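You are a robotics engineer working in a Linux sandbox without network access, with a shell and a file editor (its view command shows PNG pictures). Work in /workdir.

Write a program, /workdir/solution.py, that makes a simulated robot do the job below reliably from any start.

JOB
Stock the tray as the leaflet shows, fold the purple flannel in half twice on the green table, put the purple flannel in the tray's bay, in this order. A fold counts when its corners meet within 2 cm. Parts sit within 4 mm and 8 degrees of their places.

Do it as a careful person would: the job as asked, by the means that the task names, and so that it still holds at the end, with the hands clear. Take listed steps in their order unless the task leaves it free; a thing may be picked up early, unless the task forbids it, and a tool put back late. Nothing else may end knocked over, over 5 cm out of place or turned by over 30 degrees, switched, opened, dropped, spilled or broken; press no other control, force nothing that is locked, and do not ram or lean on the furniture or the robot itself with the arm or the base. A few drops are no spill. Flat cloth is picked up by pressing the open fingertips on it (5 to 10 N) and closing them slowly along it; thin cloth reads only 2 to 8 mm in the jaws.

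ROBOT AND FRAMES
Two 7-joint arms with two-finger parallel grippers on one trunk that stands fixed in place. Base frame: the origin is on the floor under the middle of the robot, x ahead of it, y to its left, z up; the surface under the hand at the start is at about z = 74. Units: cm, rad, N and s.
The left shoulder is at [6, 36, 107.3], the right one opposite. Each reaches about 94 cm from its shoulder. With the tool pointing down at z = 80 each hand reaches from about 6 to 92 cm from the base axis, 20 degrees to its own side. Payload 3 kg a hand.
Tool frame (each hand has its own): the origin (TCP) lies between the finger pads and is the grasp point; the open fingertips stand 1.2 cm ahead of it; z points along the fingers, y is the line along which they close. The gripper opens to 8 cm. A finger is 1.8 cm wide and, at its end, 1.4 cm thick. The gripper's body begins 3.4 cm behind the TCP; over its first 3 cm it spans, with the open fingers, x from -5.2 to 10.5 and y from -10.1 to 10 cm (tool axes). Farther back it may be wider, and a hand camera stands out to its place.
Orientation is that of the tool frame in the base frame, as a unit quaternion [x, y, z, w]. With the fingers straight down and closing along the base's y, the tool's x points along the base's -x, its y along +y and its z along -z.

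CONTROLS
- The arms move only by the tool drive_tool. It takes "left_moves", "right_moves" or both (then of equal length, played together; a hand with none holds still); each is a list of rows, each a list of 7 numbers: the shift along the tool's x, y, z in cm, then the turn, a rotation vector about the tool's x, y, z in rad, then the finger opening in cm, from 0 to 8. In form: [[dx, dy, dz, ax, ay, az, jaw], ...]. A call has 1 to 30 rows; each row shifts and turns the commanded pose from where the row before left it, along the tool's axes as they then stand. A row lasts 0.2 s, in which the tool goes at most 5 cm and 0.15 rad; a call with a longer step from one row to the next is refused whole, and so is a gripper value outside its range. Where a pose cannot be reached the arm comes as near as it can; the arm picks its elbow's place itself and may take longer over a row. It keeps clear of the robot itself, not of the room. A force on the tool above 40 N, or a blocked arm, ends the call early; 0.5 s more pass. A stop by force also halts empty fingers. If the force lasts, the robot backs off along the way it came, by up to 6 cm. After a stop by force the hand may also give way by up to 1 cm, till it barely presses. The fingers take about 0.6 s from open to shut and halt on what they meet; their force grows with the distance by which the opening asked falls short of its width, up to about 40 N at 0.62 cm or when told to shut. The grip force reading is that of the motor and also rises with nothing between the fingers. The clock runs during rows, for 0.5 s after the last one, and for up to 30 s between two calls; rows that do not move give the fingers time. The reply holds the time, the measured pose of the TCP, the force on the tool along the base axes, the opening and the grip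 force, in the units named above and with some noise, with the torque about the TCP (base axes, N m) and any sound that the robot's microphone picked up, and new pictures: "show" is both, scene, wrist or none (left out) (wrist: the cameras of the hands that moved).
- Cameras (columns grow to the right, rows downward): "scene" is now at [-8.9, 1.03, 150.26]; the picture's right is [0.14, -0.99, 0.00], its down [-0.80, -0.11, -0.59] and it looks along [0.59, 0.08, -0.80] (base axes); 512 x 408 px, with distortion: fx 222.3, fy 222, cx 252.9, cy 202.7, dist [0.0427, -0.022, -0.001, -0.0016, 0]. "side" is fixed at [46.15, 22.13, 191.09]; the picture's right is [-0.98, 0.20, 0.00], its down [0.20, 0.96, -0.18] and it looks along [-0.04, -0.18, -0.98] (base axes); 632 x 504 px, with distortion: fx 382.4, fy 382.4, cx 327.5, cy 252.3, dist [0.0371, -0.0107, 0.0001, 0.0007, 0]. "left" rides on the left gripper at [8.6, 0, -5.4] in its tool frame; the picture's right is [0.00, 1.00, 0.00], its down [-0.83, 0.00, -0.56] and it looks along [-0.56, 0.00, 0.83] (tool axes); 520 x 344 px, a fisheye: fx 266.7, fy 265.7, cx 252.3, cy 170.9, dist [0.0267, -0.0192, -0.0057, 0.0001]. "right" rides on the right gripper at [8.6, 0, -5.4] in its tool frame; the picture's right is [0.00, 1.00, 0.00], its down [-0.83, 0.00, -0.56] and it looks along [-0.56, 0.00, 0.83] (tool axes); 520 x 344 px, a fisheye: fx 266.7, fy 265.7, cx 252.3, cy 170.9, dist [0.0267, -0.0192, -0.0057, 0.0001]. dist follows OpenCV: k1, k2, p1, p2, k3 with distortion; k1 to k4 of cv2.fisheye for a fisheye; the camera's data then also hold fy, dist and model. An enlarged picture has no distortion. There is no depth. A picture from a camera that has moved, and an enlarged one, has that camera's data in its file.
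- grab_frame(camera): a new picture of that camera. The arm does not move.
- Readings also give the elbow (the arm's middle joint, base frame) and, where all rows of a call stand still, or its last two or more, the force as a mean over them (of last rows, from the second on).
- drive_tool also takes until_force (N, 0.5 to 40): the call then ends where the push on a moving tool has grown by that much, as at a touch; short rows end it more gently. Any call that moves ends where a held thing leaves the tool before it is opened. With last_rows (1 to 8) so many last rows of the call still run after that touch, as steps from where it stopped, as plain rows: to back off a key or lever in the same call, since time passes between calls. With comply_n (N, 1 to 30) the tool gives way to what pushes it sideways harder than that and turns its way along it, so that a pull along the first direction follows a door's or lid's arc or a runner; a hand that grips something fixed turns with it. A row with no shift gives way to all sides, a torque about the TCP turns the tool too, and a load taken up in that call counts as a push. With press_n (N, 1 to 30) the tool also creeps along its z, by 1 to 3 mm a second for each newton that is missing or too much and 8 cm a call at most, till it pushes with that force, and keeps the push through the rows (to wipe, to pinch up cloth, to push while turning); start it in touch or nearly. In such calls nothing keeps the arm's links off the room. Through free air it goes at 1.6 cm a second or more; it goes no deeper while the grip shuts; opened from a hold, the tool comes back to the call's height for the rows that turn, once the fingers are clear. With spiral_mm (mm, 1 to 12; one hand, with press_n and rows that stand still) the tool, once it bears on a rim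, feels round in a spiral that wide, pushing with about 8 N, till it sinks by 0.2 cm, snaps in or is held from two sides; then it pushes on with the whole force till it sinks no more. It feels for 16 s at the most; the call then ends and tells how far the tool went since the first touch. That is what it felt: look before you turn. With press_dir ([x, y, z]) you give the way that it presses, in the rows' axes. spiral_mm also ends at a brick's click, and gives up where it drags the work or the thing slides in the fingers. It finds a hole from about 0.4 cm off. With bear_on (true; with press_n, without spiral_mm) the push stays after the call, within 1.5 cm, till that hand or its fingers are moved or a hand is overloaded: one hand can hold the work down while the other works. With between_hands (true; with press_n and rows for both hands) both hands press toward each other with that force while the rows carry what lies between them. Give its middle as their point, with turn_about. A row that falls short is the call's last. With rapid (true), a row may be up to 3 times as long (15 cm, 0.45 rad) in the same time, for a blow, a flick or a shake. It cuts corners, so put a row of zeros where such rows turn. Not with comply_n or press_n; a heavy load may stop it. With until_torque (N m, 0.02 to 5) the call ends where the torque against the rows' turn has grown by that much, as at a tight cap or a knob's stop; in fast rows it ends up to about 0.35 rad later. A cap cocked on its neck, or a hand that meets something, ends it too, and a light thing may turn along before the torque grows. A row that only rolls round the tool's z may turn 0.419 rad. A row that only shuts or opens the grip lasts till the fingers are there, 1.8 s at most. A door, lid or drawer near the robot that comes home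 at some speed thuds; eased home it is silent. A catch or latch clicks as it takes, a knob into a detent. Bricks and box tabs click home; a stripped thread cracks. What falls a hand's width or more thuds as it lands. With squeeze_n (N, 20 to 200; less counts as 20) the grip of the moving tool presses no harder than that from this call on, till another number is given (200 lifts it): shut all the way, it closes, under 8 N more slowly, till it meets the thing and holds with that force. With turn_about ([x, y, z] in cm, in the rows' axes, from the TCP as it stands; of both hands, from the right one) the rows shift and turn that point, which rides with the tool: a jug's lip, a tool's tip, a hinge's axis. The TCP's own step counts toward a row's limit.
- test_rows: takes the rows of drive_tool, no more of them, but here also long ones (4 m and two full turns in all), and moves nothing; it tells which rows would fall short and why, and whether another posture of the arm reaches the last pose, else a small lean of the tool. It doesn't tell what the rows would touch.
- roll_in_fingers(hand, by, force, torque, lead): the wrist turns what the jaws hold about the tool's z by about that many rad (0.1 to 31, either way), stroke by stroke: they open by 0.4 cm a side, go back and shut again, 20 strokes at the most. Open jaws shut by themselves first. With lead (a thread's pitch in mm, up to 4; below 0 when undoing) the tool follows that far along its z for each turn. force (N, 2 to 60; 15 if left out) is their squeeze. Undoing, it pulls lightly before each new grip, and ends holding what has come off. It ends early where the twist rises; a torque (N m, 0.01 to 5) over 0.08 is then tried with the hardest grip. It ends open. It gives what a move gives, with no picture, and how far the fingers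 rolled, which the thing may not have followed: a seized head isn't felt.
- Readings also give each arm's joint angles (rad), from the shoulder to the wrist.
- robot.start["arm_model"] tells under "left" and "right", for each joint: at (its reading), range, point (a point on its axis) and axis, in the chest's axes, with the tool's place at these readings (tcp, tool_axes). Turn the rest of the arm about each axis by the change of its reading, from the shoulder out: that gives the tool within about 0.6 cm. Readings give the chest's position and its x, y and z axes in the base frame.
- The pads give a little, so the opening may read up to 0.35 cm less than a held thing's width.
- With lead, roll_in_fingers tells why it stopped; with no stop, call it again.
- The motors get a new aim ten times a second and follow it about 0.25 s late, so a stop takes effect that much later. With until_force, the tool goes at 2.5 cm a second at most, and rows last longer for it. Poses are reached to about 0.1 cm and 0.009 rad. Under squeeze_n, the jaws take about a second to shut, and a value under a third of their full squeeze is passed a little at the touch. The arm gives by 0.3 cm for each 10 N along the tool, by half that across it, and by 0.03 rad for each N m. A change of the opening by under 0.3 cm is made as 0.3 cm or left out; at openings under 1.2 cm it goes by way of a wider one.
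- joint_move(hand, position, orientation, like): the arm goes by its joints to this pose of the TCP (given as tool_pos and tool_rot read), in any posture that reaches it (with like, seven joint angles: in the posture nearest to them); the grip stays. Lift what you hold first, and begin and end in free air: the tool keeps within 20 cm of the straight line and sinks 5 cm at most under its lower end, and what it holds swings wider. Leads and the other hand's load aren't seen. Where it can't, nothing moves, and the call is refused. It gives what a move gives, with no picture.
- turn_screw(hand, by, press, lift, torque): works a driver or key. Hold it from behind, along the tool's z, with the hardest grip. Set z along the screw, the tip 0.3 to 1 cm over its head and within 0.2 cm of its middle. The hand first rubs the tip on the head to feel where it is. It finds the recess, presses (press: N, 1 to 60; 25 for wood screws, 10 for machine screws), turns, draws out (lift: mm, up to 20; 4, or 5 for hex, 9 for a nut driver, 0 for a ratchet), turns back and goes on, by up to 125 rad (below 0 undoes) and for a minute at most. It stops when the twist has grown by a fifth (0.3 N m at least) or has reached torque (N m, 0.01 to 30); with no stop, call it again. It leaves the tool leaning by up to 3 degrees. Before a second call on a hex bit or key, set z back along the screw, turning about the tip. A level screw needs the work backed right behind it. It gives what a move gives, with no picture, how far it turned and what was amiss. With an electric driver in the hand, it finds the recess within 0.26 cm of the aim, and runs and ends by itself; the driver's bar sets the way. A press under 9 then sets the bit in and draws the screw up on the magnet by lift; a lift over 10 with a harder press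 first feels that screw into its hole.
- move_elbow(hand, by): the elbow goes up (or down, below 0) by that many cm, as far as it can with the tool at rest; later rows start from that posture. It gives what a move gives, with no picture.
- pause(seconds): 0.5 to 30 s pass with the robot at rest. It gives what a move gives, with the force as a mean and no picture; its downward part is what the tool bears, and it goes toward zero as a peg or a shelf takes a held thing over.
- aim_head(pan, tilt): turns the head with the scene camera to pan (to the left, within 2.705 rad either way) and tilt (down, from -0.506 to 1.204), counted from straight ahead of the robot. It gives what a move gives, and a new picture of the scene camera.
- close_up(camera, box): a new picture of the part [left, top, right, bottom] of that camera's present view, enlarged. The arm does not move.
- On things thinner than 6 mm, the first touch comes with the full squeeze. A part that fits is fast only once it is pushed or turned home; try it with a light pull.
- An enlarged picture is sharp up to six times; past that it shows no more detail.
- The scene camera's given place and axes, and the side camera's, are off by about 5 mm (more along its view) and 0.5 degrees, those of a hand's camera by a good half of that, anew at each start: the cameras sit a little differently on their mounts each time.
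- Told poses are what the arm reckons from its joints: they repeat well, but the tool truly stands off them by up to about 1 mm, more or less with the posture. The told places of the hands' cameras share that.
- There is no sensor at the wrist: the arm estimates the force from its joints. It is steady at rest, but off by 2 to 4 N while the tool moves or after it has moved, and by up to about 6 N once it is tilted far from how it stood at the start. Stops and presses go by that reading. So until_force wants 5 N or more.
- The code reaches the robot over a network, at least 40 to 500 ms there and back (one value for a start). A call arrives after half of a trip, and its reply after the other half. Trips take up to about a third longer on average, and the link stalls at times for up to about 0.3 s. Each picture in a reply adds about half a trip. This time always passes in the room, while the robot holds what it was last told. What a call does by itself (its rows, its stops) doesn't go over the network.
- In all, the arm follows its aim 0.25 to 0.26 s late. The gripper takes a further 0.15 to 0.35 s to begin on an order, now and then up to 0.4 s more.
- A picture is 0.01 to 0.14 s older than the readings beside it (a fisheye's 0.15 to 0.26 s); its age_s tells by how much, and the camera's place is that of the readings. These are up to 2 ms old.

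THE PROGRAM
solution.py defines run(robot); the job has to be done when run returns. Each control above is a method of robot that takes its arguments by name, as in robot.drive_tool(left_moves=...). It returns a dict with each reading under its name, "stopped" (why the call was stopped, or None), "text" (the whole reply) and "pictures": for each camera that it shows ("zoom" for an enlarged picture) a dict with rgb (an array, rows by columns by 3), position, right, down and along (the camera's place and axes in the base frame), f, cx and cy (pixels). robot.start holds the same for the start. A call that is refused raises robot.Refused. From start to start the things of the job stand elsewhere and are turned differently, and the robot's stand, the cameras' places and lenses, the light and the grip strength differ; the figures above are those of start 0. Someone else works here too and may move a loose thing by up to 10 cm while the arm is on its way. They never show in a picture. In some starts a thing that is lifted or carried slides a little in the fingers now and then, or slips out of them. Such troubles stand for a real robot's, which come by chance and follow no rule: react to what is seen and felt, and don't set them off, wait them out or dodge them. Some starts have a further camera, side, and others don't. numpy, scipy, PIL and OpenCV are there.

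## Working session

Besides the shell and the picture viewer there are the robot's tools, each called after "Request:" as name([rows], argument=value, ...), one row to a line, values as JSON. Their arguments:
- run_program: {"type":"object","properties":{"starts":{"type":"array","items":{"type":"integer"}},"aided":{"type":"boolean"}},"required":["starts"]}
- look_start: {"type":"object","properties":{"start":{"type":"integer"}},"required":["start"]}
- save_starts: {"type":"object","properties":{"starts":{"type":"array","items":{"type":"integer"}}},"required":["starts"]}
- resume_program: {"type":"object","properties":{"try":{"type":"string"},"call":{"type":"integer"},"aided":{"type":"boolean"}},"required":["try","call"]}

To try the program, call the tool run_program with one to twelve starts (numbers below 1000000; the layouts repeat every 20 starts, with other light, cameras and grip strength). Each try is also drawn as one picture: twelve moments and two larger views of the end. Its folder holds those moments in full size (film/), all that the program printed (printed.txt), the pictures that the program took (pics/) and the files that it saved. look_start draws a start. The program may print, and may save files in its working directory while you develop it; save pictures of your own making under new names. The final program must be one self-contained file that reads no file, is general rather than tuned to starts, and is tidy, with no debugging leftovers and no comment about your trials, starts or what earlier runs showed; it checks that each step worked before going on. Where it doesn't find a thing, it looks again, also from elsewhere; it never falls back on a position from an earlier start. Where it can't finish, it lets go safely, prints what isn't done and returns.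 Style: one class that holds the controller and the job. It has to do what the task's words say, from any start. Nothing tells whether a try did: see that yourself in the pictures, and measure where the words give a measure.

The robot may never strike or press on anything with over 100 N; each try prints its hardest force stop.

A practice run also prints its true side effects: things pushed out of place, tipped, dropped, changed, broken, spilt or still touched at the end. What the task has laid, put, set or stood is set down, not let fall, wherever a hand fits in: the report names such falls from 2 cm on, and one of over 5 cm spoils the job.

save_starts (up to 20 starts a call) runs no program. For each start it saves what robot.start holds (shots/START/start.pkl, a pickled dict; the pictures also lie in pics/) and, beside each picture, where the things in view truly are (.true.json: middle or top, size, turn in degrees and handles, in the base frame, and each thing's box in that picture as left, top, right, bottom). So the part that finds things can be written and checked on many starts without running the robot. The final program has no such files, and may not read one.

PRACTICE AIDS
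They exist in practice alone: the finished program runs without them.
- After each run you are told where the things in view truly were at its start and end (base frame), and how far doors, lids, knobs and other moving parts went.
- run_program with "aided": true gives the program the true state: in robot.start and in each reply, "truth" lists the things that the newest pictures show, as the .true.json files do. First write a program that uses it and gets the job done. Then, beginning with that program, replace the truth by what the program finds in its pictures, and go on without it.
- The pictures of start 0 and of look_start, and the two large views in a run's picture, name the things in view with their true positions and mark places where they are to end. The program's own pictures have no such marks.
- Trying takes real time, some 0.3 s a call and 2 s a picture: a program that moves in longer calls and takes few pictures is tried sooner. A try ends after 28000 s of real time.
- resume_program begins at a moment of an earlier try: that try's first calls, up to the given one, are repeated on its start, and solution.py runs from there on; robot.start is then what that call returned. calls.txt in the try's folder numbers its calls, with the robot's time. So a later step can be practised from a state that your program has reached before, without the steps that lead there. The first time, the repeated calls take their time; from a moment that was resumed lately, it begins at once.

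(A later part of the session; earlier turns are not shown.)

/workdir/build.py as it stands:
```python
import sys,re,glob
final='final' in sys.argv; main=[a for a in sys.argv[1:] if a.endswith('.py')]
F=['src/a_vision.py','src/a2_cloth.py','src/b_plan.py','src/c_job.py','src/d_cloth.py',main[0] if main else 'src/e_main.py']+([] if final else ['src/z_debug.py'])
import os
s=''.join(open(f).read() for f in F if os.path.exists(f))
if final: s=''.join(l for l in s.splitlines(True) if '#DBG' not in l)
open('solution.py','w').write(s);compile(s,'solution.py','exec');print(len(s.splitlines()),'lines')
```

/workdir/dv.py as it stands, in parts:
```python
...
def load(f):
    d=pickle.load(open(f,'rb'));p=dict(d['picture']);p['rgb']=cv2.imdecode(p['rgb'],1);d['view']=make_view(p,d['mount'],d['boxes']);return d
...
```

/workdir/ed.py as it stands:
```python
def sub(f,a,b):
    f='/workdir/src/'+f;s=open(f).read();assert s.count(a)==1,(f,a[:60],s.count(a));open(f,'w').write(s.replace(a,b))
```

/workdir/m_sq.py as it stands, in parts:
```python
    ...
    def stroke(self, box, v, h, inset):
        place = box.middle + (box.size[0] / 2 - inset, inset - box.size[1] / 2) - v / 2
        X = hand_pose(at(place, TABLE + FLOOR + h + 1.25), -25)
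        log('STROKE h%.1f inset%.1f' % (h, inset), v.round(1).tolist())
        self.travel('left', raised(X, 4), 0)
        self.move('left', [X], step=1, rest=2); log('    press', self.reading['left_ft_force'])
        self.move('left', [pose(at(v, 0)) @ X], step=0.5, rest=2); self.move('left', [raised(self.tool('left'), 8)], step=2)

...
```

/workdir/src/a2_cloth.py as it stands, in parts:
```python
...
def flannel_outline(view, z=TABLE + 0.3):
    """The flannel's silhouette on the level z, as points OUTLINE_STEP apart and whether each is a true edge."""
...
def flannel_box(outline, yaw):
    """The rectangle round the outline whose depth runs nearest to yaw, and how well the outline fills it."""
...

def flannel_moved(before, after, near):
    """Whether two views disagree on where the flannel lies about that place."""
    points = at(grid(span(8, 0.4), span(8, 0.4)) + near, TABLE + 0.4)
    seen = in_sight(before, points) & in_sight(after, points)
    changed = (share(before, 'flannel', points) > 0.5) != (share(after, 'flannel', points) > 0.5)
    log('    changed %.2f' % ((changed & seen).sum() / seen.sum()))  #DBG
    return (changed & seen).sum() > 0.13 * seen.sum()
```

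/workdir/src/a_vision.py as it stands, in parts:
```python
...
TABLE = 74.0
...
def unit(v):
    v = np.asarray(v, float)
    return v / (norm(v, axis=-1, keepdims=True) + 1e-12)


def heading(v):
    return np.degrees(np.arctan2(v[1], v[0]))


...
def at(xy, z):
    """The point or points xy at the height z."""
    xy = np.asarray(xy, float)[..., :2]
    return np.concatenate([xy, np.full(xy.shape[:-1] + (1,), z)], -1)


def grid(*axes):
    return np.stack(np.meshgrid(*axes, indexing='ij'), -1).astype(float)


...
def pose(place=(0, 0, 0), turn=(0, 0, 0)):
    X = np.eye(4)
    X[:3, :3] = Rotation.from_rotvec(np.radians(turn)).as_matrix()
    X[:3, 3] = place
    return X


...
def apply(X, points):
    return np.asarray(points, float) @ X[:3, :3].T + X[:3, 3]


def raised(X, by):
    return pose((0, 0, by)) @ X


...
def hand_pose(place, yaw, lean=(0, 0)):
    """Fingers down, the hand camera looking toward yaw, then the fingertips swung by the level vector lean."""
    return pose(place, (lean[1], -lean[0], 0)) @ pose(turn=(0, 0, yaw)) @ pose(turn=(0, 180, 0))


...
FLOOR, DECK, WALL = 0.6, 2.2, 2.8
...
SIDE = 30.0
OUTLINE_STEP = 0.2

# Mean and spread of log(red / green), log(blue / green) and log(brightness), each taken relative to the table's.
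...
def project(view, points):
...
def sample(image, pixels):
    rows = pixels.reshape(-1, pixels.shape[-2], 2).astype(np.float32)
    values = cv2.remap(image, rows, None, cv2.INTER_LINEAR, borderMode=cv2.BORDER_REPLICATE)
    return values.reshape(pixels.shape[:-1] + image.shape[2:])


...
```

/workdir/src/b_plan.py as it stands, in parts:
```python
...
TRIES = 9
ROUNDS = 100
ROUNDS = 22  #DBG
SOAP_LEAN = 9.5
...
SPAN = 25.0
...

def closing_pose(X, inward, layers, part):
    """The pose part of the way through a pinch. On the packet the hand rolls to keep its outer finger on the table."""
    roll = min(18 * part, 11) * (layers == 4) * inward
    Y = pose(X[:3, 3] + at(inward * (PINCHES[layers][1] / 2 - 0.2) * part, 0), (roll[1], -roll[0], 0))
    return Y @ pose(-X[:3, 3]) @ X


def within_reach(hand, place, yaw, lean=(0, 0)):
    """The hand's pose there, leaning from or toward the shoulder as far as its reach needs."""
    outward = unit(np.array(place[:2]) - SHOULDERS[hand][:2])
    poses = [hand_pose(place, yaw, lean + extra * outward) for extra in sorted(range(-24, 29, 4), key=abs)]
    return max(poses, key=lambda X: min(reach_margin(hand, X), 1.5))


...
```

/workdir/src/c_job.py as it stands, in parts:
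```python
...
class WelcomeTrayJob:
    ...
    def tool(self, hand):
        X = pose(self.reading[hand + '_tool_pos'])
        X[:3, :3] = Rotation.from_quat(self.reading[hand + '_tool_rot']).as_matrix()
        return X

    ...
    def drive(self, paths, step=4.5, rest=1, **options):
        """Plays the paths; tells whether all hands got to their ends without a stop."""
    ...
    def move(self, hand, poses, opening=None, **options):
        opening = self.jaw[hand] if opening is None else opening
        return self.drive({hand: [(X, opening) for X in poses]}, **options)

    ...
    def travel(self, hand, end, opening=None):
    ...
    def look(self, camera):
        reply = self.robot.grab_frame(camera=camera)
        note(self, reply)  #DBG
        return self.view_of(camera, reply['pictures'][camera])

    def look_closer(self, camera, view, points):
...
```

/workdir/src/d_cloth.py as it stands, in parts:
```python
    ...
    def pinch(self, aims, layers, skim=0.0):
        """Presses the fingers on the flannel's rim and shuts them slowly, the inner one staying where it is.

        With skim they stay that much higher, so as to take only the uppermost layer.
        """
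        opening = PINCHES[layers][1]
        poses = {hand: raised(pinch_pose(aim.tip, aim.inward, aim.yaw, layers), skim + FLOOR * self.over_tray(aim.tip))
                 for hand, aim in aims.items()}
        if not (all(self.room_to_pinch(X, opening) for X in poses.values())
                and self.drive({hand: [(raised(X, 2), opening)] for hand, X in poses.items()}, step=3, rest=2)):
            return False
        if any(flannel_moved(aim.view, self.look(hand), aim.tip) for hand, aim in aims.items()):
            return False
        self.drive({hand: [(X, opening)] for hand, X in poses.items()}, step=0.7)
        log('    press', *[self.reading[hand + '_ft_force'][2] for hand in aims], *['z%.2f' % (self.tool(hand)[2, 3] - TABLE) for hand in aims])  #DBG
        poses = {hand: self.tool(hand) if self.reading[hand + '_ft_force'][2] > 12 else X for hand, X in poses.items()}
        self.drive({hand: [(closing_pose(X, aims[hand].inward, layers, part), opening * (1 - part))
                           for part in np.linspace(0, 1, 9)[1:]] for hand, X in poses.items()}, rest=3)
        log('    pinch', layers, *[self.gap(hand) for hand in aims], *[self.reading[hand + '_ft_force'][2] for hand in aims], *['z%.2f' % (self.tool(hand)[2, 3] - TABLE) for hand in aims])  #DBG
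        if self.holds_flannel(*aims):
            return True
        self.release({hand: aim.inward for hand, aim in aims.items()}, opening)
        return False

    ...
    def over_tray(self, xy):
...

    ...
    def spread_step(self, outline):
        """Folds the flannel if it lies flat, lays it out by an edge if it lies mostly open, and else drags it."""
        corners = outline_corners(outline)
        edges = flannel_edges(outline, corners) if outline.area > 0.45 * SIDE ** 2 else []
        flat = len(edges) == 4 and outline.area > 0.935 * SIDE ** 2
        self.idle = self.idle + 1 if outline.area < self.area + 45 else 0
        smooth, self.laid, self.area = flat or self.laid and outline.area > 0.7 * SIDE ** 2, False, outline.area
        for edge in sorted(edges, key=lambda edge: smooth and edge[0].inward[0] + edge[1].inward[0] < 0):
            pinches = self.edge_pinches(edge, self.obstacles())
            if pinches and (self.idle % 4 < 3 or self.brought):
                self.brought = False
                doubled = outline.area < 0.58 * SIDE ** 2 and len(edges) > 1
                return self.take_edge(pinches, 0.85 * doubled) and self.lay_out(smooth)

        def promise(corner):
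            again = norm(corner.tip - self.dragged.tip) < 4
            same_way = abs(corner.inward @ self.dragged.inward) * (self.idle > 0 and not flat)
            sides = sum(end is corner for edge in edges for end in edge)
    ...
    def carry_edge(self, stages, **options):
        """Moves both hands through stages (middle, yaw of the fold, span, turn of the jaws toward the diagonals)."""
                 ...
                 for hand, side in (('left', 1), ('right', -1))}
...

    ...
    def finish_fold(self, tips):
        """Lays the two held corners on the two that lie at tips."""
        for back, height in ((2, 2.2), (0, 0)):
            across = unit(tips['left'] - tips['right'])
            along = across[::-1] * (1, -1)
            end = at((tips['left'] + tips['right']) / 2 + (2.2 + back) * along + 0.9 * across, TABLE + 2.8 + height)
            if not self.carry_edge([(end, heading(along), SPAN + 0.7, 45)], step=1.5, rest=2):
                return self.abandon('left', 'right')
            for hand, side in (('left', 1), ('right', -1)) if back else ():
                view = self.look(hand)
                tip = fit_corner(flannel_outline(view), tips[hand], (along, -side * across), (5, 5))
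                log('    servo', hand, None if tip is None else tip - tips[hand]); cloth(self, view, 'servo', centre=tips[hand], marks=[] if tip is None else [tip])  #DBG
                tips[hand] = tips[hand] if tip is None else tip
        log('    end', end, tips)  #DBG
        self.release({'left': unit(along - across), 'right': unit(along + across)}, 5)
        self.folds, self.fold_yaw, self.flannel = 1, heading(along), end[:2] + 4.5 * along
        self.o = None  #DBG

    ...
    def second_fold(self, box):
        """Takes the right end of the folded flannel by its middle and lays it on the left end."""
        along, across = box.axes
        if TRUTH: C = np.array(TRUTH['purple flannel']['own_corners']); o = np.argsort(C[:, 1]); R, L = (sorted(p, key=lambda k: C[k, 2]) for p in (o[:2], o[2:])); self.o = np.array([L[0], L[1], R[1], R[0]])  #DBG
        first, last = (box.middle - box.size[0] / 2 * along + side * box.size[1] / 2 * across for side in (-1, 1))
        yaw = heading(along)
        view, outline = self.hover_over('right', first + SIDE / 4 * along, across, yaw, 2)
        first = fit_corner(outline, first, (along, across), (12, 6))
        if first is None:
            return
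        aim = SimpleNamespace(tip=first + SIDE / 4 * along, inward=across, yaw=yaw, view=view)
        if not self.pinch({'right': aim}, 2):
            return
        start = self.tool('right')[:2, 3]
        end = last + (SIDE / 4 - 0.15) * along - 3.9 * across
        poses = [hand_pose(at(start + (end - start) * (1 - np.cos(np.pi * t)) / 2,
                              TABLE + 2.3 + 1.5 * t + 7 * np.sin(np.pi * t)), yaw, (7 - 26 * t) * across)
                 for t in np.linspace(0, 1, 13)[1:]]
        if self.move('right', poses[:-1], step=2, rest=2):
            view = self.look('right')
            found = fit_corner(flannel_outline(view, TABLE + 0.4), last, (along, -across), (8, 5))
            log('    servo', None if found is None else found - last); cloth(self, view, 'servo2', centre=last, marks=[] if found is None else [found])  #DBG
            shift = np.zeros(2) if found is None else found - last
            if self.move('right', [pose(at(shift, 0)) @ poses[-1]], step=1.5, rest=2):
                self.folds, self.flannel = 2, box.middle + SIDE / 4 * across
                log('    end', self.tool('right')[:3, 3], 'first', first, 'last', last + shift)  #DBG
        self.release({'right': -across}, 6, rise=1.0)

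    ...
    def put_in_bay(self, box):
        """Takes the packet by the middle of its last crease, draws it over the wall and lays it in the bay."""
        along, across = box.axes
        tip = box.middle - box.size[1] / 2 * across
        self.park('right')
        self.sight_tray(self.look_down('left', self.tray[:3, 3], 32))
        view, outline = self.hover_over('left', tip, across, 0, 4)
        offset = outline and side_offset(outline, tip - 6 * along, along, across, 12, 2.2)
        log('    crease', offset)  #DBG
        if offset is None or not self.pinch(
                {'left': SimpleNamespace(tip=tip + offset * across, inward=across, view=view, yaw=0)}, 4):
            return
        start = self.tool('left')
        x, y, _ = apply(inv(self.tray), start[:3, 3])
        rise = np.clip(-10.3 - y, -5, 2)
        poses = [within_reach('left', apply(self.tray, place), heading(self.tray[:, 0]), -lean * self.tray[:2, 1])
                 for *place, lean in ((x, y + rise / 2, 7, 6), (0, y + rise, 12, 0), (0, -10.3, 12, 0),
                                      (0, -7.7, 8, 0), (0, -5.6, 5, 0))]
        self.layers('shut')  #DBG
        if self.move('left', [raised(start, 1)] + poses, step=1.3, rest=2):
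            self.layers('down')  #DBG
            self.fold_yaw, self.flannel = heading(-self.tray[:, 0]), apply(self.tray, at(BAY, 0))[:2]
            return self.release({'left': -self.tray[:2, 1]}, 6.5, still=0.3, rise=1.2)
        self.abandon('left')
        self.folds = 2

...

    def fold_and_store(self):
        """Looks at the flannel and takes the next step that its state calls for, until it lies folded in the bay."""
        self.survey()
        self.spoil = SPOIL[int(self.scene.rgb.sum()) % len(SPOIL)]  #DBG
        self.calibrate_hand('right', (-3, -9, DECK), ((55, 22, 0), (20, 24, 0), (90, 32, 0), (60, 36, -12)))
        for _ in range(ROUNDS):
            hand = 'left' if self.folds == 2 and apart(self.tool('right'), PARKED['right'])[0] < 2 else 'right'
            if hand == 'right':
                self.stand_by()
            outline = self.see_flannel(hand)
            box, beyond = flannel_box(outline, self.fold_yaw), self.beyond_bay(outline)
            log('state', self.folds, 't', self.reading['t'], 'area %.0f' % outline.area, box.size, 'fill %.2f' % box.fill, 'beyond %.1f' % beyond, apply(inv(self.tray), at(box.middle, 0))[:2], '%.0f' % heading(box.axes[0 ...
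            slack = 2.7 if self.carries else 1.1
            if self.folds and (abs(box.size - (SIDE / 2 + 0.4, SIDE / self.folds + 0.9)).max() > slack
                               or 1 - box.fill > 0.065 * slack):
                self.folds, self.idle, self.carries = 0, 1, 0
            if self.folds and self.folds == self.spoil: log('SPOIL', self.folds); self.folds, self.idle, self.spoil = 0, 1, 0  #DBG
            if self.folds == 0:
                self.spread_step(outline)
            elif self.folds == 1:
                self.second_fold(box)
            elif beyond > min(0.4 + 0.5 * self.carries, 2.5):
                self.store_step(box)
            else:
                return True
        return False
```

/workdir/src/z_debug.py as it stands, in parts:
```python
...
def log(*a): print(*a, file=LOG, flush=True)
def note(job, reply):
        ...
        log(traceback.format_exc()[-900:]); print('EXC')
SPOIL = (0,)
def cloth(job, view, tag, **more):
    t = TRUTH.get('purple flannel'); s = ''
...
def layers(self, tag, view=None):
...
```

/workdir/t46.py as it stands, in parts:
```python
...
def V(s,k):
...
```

View /workdir/v/a.png

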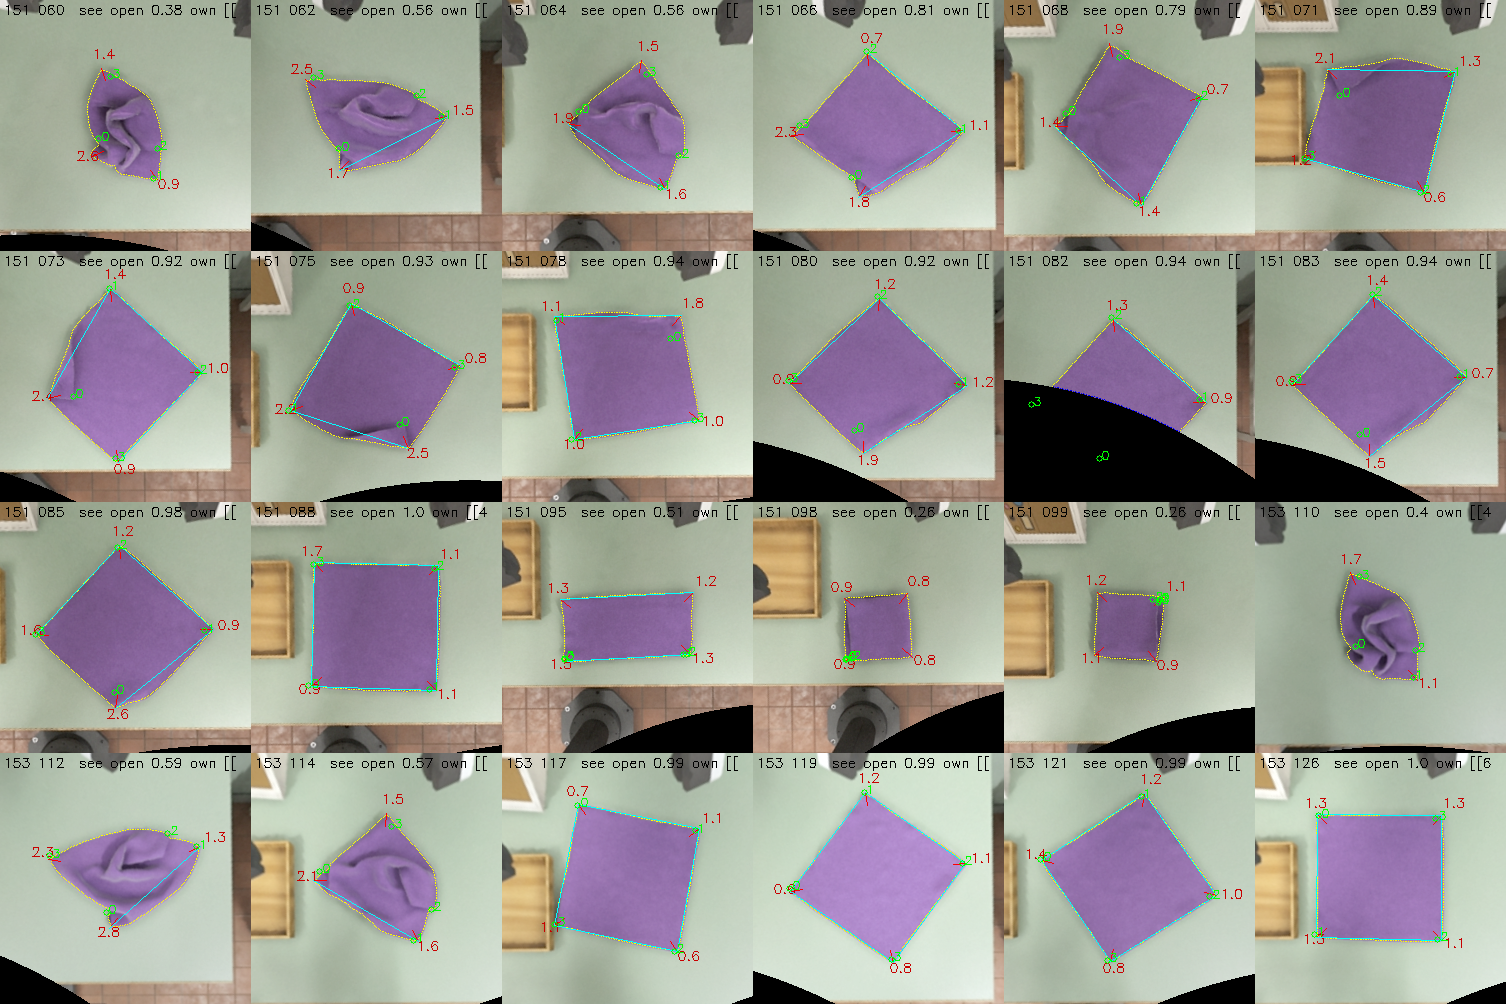

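```bash
cd /workdir; cat > p12.py <<'EOF'
from ed import sub
sub('a2_cloth.py','''def flannel_moved(''','''def layer_rims(view, start, along, outward):
    """How far outward of start the packet's top layer ends, and how far the whole packet, over a strip along its rim."""
    ways = np.arange(0, 9, 0.05)
    pixels = project(view, at(start + grid(np.arange(0, 2.5, 0.1), ways) @ (along, outward), PACKET_TOP))
    level = gaussian_filter1d(sample(view.colour[..., 2], pixels), 2, axis=0)
    fall = np.pad(level[:, :-6] - level[:, 6:], ((0, 0), (3, 3)))
    step = (fall > 0.13) & (fall >= maximum_filter1d(fall, 7, axis=1))
    whole = len(ways) - 1 - (sample(view.colours['flannel'], pixels) > 0.5)[:, ::-1].argmax(1)
    top = np.minimum(np.where(step.any(1), step.argmax(1), len(ways)), whole)
    return np.median(ways[top]), np.median(ways[whole])


def packet_corners(view, yaw):
    """The free corner of the packet's top layer and that of the layer that stands out farthest under it, or None."""
    outline, foot = flannel_outline(view, PACKET_TOP), flannel_outline(view, TABLE + FLOOR + 0.6)
    if outline is None or foot is None:
        return None
    box = flannel_box(outline, yaw)
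    along, across = box.axes
    start = box.middle + (5 - box.size[0] / 2) * along + (box.size[1] / 2 - 6) * across
    top, whole = layer_rims(view, start - 3.5 * along, along, across)
    side = layer_rims(view, start + (top - 0.8) * across, -across, -along)[0] - 0.3
    out, off = box.axes @ (foot.points - start).T
    strip = (abs(off - whole + 0.45) < 0.25) & (out < 0)
    low_side = -np.median(out[strip]) - 0.1 if whole - top > 1.5 and strip.any() else side
    return start + (-side, top) @ box.axes, start + (-low_side, whole) @ box.axes


def flannel_moved(''')
sub('a_vision.py','OUTLINE_STEP = 0.2\n','PACKET_TOP = TABLE + FLOOR + 2\nOUTLINE_STEP = 0.2\n')
sub('b_plan.py','''def closing_pose(X, inward, layers, part):
    """The pose part of the way through a pinch. On the packet the hand rolls to keep its outer finger on the table."""
    roll = min(18 * part, 11) * (layers == 4) * inward
''','''def closing_pose(X, inward, layers, part, scoop):
    """The pose part of the way through a pinch. To scoop, the hand rolls and keeps its outer finger on the table."""
    roll = min(18 * part, 11) * scoop * inward
''')
sub('d_cloth.py','''        self.drive({hand: [(closing_pose(X, aims[hand].inward, layers, part), opening * (1 - part))
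''','''        scoop = layers == 4 and not any(self.over_tray(aim.tip) for aim in aims.values())
        self.drive({hand: [(closing_pose(X, aims[hand].inward, layers, part, scoop), opening * (1 - part))
''')
sub('d_cloth.py','''            if pinches and (self.idle % 4 < 3 or self.brought):''','''            if pinches and ((self.idle + 1) % (8 if flat else 4) or self.brought):''')
sub('d_cloth.py','''(2.2 + back) * along + 0.9 * across, TABLE + 2.8 + height)
            if not self.carry_edge([(end, heading(along), SPAN + 0.7, 45)], step=1.5, rest=2):''','''(2.05 + back) * along + 0.9 * across, TABLE + 2.8 + height)
            if not self.carry_edge([(end, heading(along) + 1, SPAN + 0.7, 45)], step=1.5, rest=2):''')
sub('d_cloth.py','(SIDE / 4 - 0.15) * along - 3.9 * across','(SIDE / 4 + 0.05) * along - 3.5 * across')
sub('d_cloth.py','(0, -7.7, 8, 0), (0, -5.6, 5, 0))]','(0, -7.3, 8, 0), (0, -4.8, 5, 0))]')
sub('d_cloth.py','''    def fold_and_store(self):''','''    def stroke(self, place, shift):
        """Draws the left hand's shut fingertips lightly over the packet, which takes the upper layers along."""
        X = hand_pose(at(place - shift / 2, PACKET_TOP + 0.75), heading(self.tray[:, 0]) - 25)
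        log('  STROKE', shift.round(1).tolist())  #DBG
        if self.travel('left', raised(X, 4), 0) and self.move('left', [X], step=1, rest=2):
            log('    press', self.reading['left_ft_force'])  #DBG
            self.move('left', [pose(at(shift, 0)) @ X], step=0.5, rest=2)
        self.move('left', [raised(self.tool('left'), 8)], step=2)

    def square_up(self, box):
        """Strokes the upper layers, which carrying draws back, over the lowest; tells whether the corners meet."""
        along, across = box.axes
        corner, aim = box.middle + SIDE / 4 * (across - along), None
        post = within_reach('left', at(corner + 1.4 * along, TABLE + 14.2), heading(-along))
        for strokes in range(STROKES + 1):
            self.move('left', [post], 0, rest=2) if strokes else self.travel('left', post, 0)
            view = self.look('left')
            corners = packet_corners(view, heading(along))
            self.layers('mid', view); log('    est', corners and (apply(inv(self.tray), at(corners[0], 0))[:2], corners[1] - corners[0]))  #DBG
            if corners is None:
                return False
            top, low = corners
            aim = low + 0.35 * across if aim is None else aim
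            error = box.axes @ (aim - top) * (0 if strokes else 0.7, 1)
            if norm(error) < 0.45 or strokes == STROKES:
                return norm(error) < 1.3
            self.stroke(aim + 5.5 * along - 5.85 * across, (error / 0.9 + 0.35 * unit(error)) @ box.axes)

    def fold_and_store(self):''')
sub('d_cloth.py','''            else:
                return True
        return False''','''            elif self.square_up(box):
                return True
            else:
                self.folds, self.idle, self.carries = 0, 1, 0
        return False''')
sub('b_plan.py','ROUNDS = 100\n','STROKES = 4\nROUNDS = 100\n')
EOF
python3 p12.py && python3 build.py && cat > t52.py <<'EOF'
exec(open('t46.py').read().split("if __name__=='__main__':\n    S=")[0])
S=pickle.load(open('pk.pkl','rb'));last=None;E=[]
for i,s in enumerate(S):
    n=0 if s['run']!=last else n+1;last=s['run']
    v=V(s,'mid');T=s['tray'];C=apply(T,s['C'])[:,:2]
    top,low=packet_corners(v,heading(-T[:,0]))
    E.append((*(top-C[3]),*(low-C[0])))
    if n==0: print(s['run'],top-C[3],low-C[0], 'eye',v.eye-at(C[0],74.6), s['C'][0])
E=np.array(E);print(np.median(E,0),np.std(E,0))
EOF
python3 t52.py
```

```text
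2155 lines
142 [ 0.05 -0.09] [0.06 0.16] eye [-9.42  0.16 19.21] [  6.95 -15.89   1.2 ]
144 [-0.19  0.03] [ 0.09 -0.03] eye [-9.16  0.05 18.82] [  6.18 -16.18   1.4 ]
145 [ 0.13 -0.32] [-0.08 -0.11] eye [-9.82 -1.27 19.02] [  7.84 -14.48   1.1 ]
146 [ 0.23 -0.15] [ 0.09 -0.18] eye [-9.4  -1.07 19.  ] [  7.07 -15.7    1.3 ]
147 [ 0.1  -0.18] [ 0.7  -0.13] eye [-8.53 -0.27 19.12] [  6.2  -15.05   0.9 ]
149 [-0.03 -0.48] [-0.09 -0.07] eye [-8.4   0.4  18.66] [  6.63 -16.51   0.9 ]
152 [ 0.04 -0.18] [-0.02  0.01] eye [-9.55 -0.15 19.66] [  7.   -15.56   0.9 ]
[-0.05 -0.14 -0.01 -0.3 ] [0.24 0.17 0.66 0.76]
```

```bash
cd /workdir; python3 - <<'EOF'
from ed import sub
sub('d_cloth.py',"""            self.move('left', [post], 0, rest=2) if strokes else self.travel('left', post, 0)
""","""            self.travel('left', post, 0)
""")
sub('c_job.py',"""        note(self, reply)  #DBG
""","""        note(self, reply)  #DBG
        if self.reading['t'] > CAP[0]: CAP[0] = 1e9; raise LookupError('late')  #DBG
""")
sub('z_debug.py',"SPOIL = (0,)\n","SPOIL = (0,); CAP = [880]\n")
sub('d_cloth.py',"""                log('    end', self.tool('right')[:3, 3], 'first', first, 'last', last + shift)  #DBG
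""","""                log('    end', self.tool('right')[:3, 3], 'first', first, 'last', last + shift)  #DBG
""")
EOF
python3 build.py
```

```text
2156 lines
```

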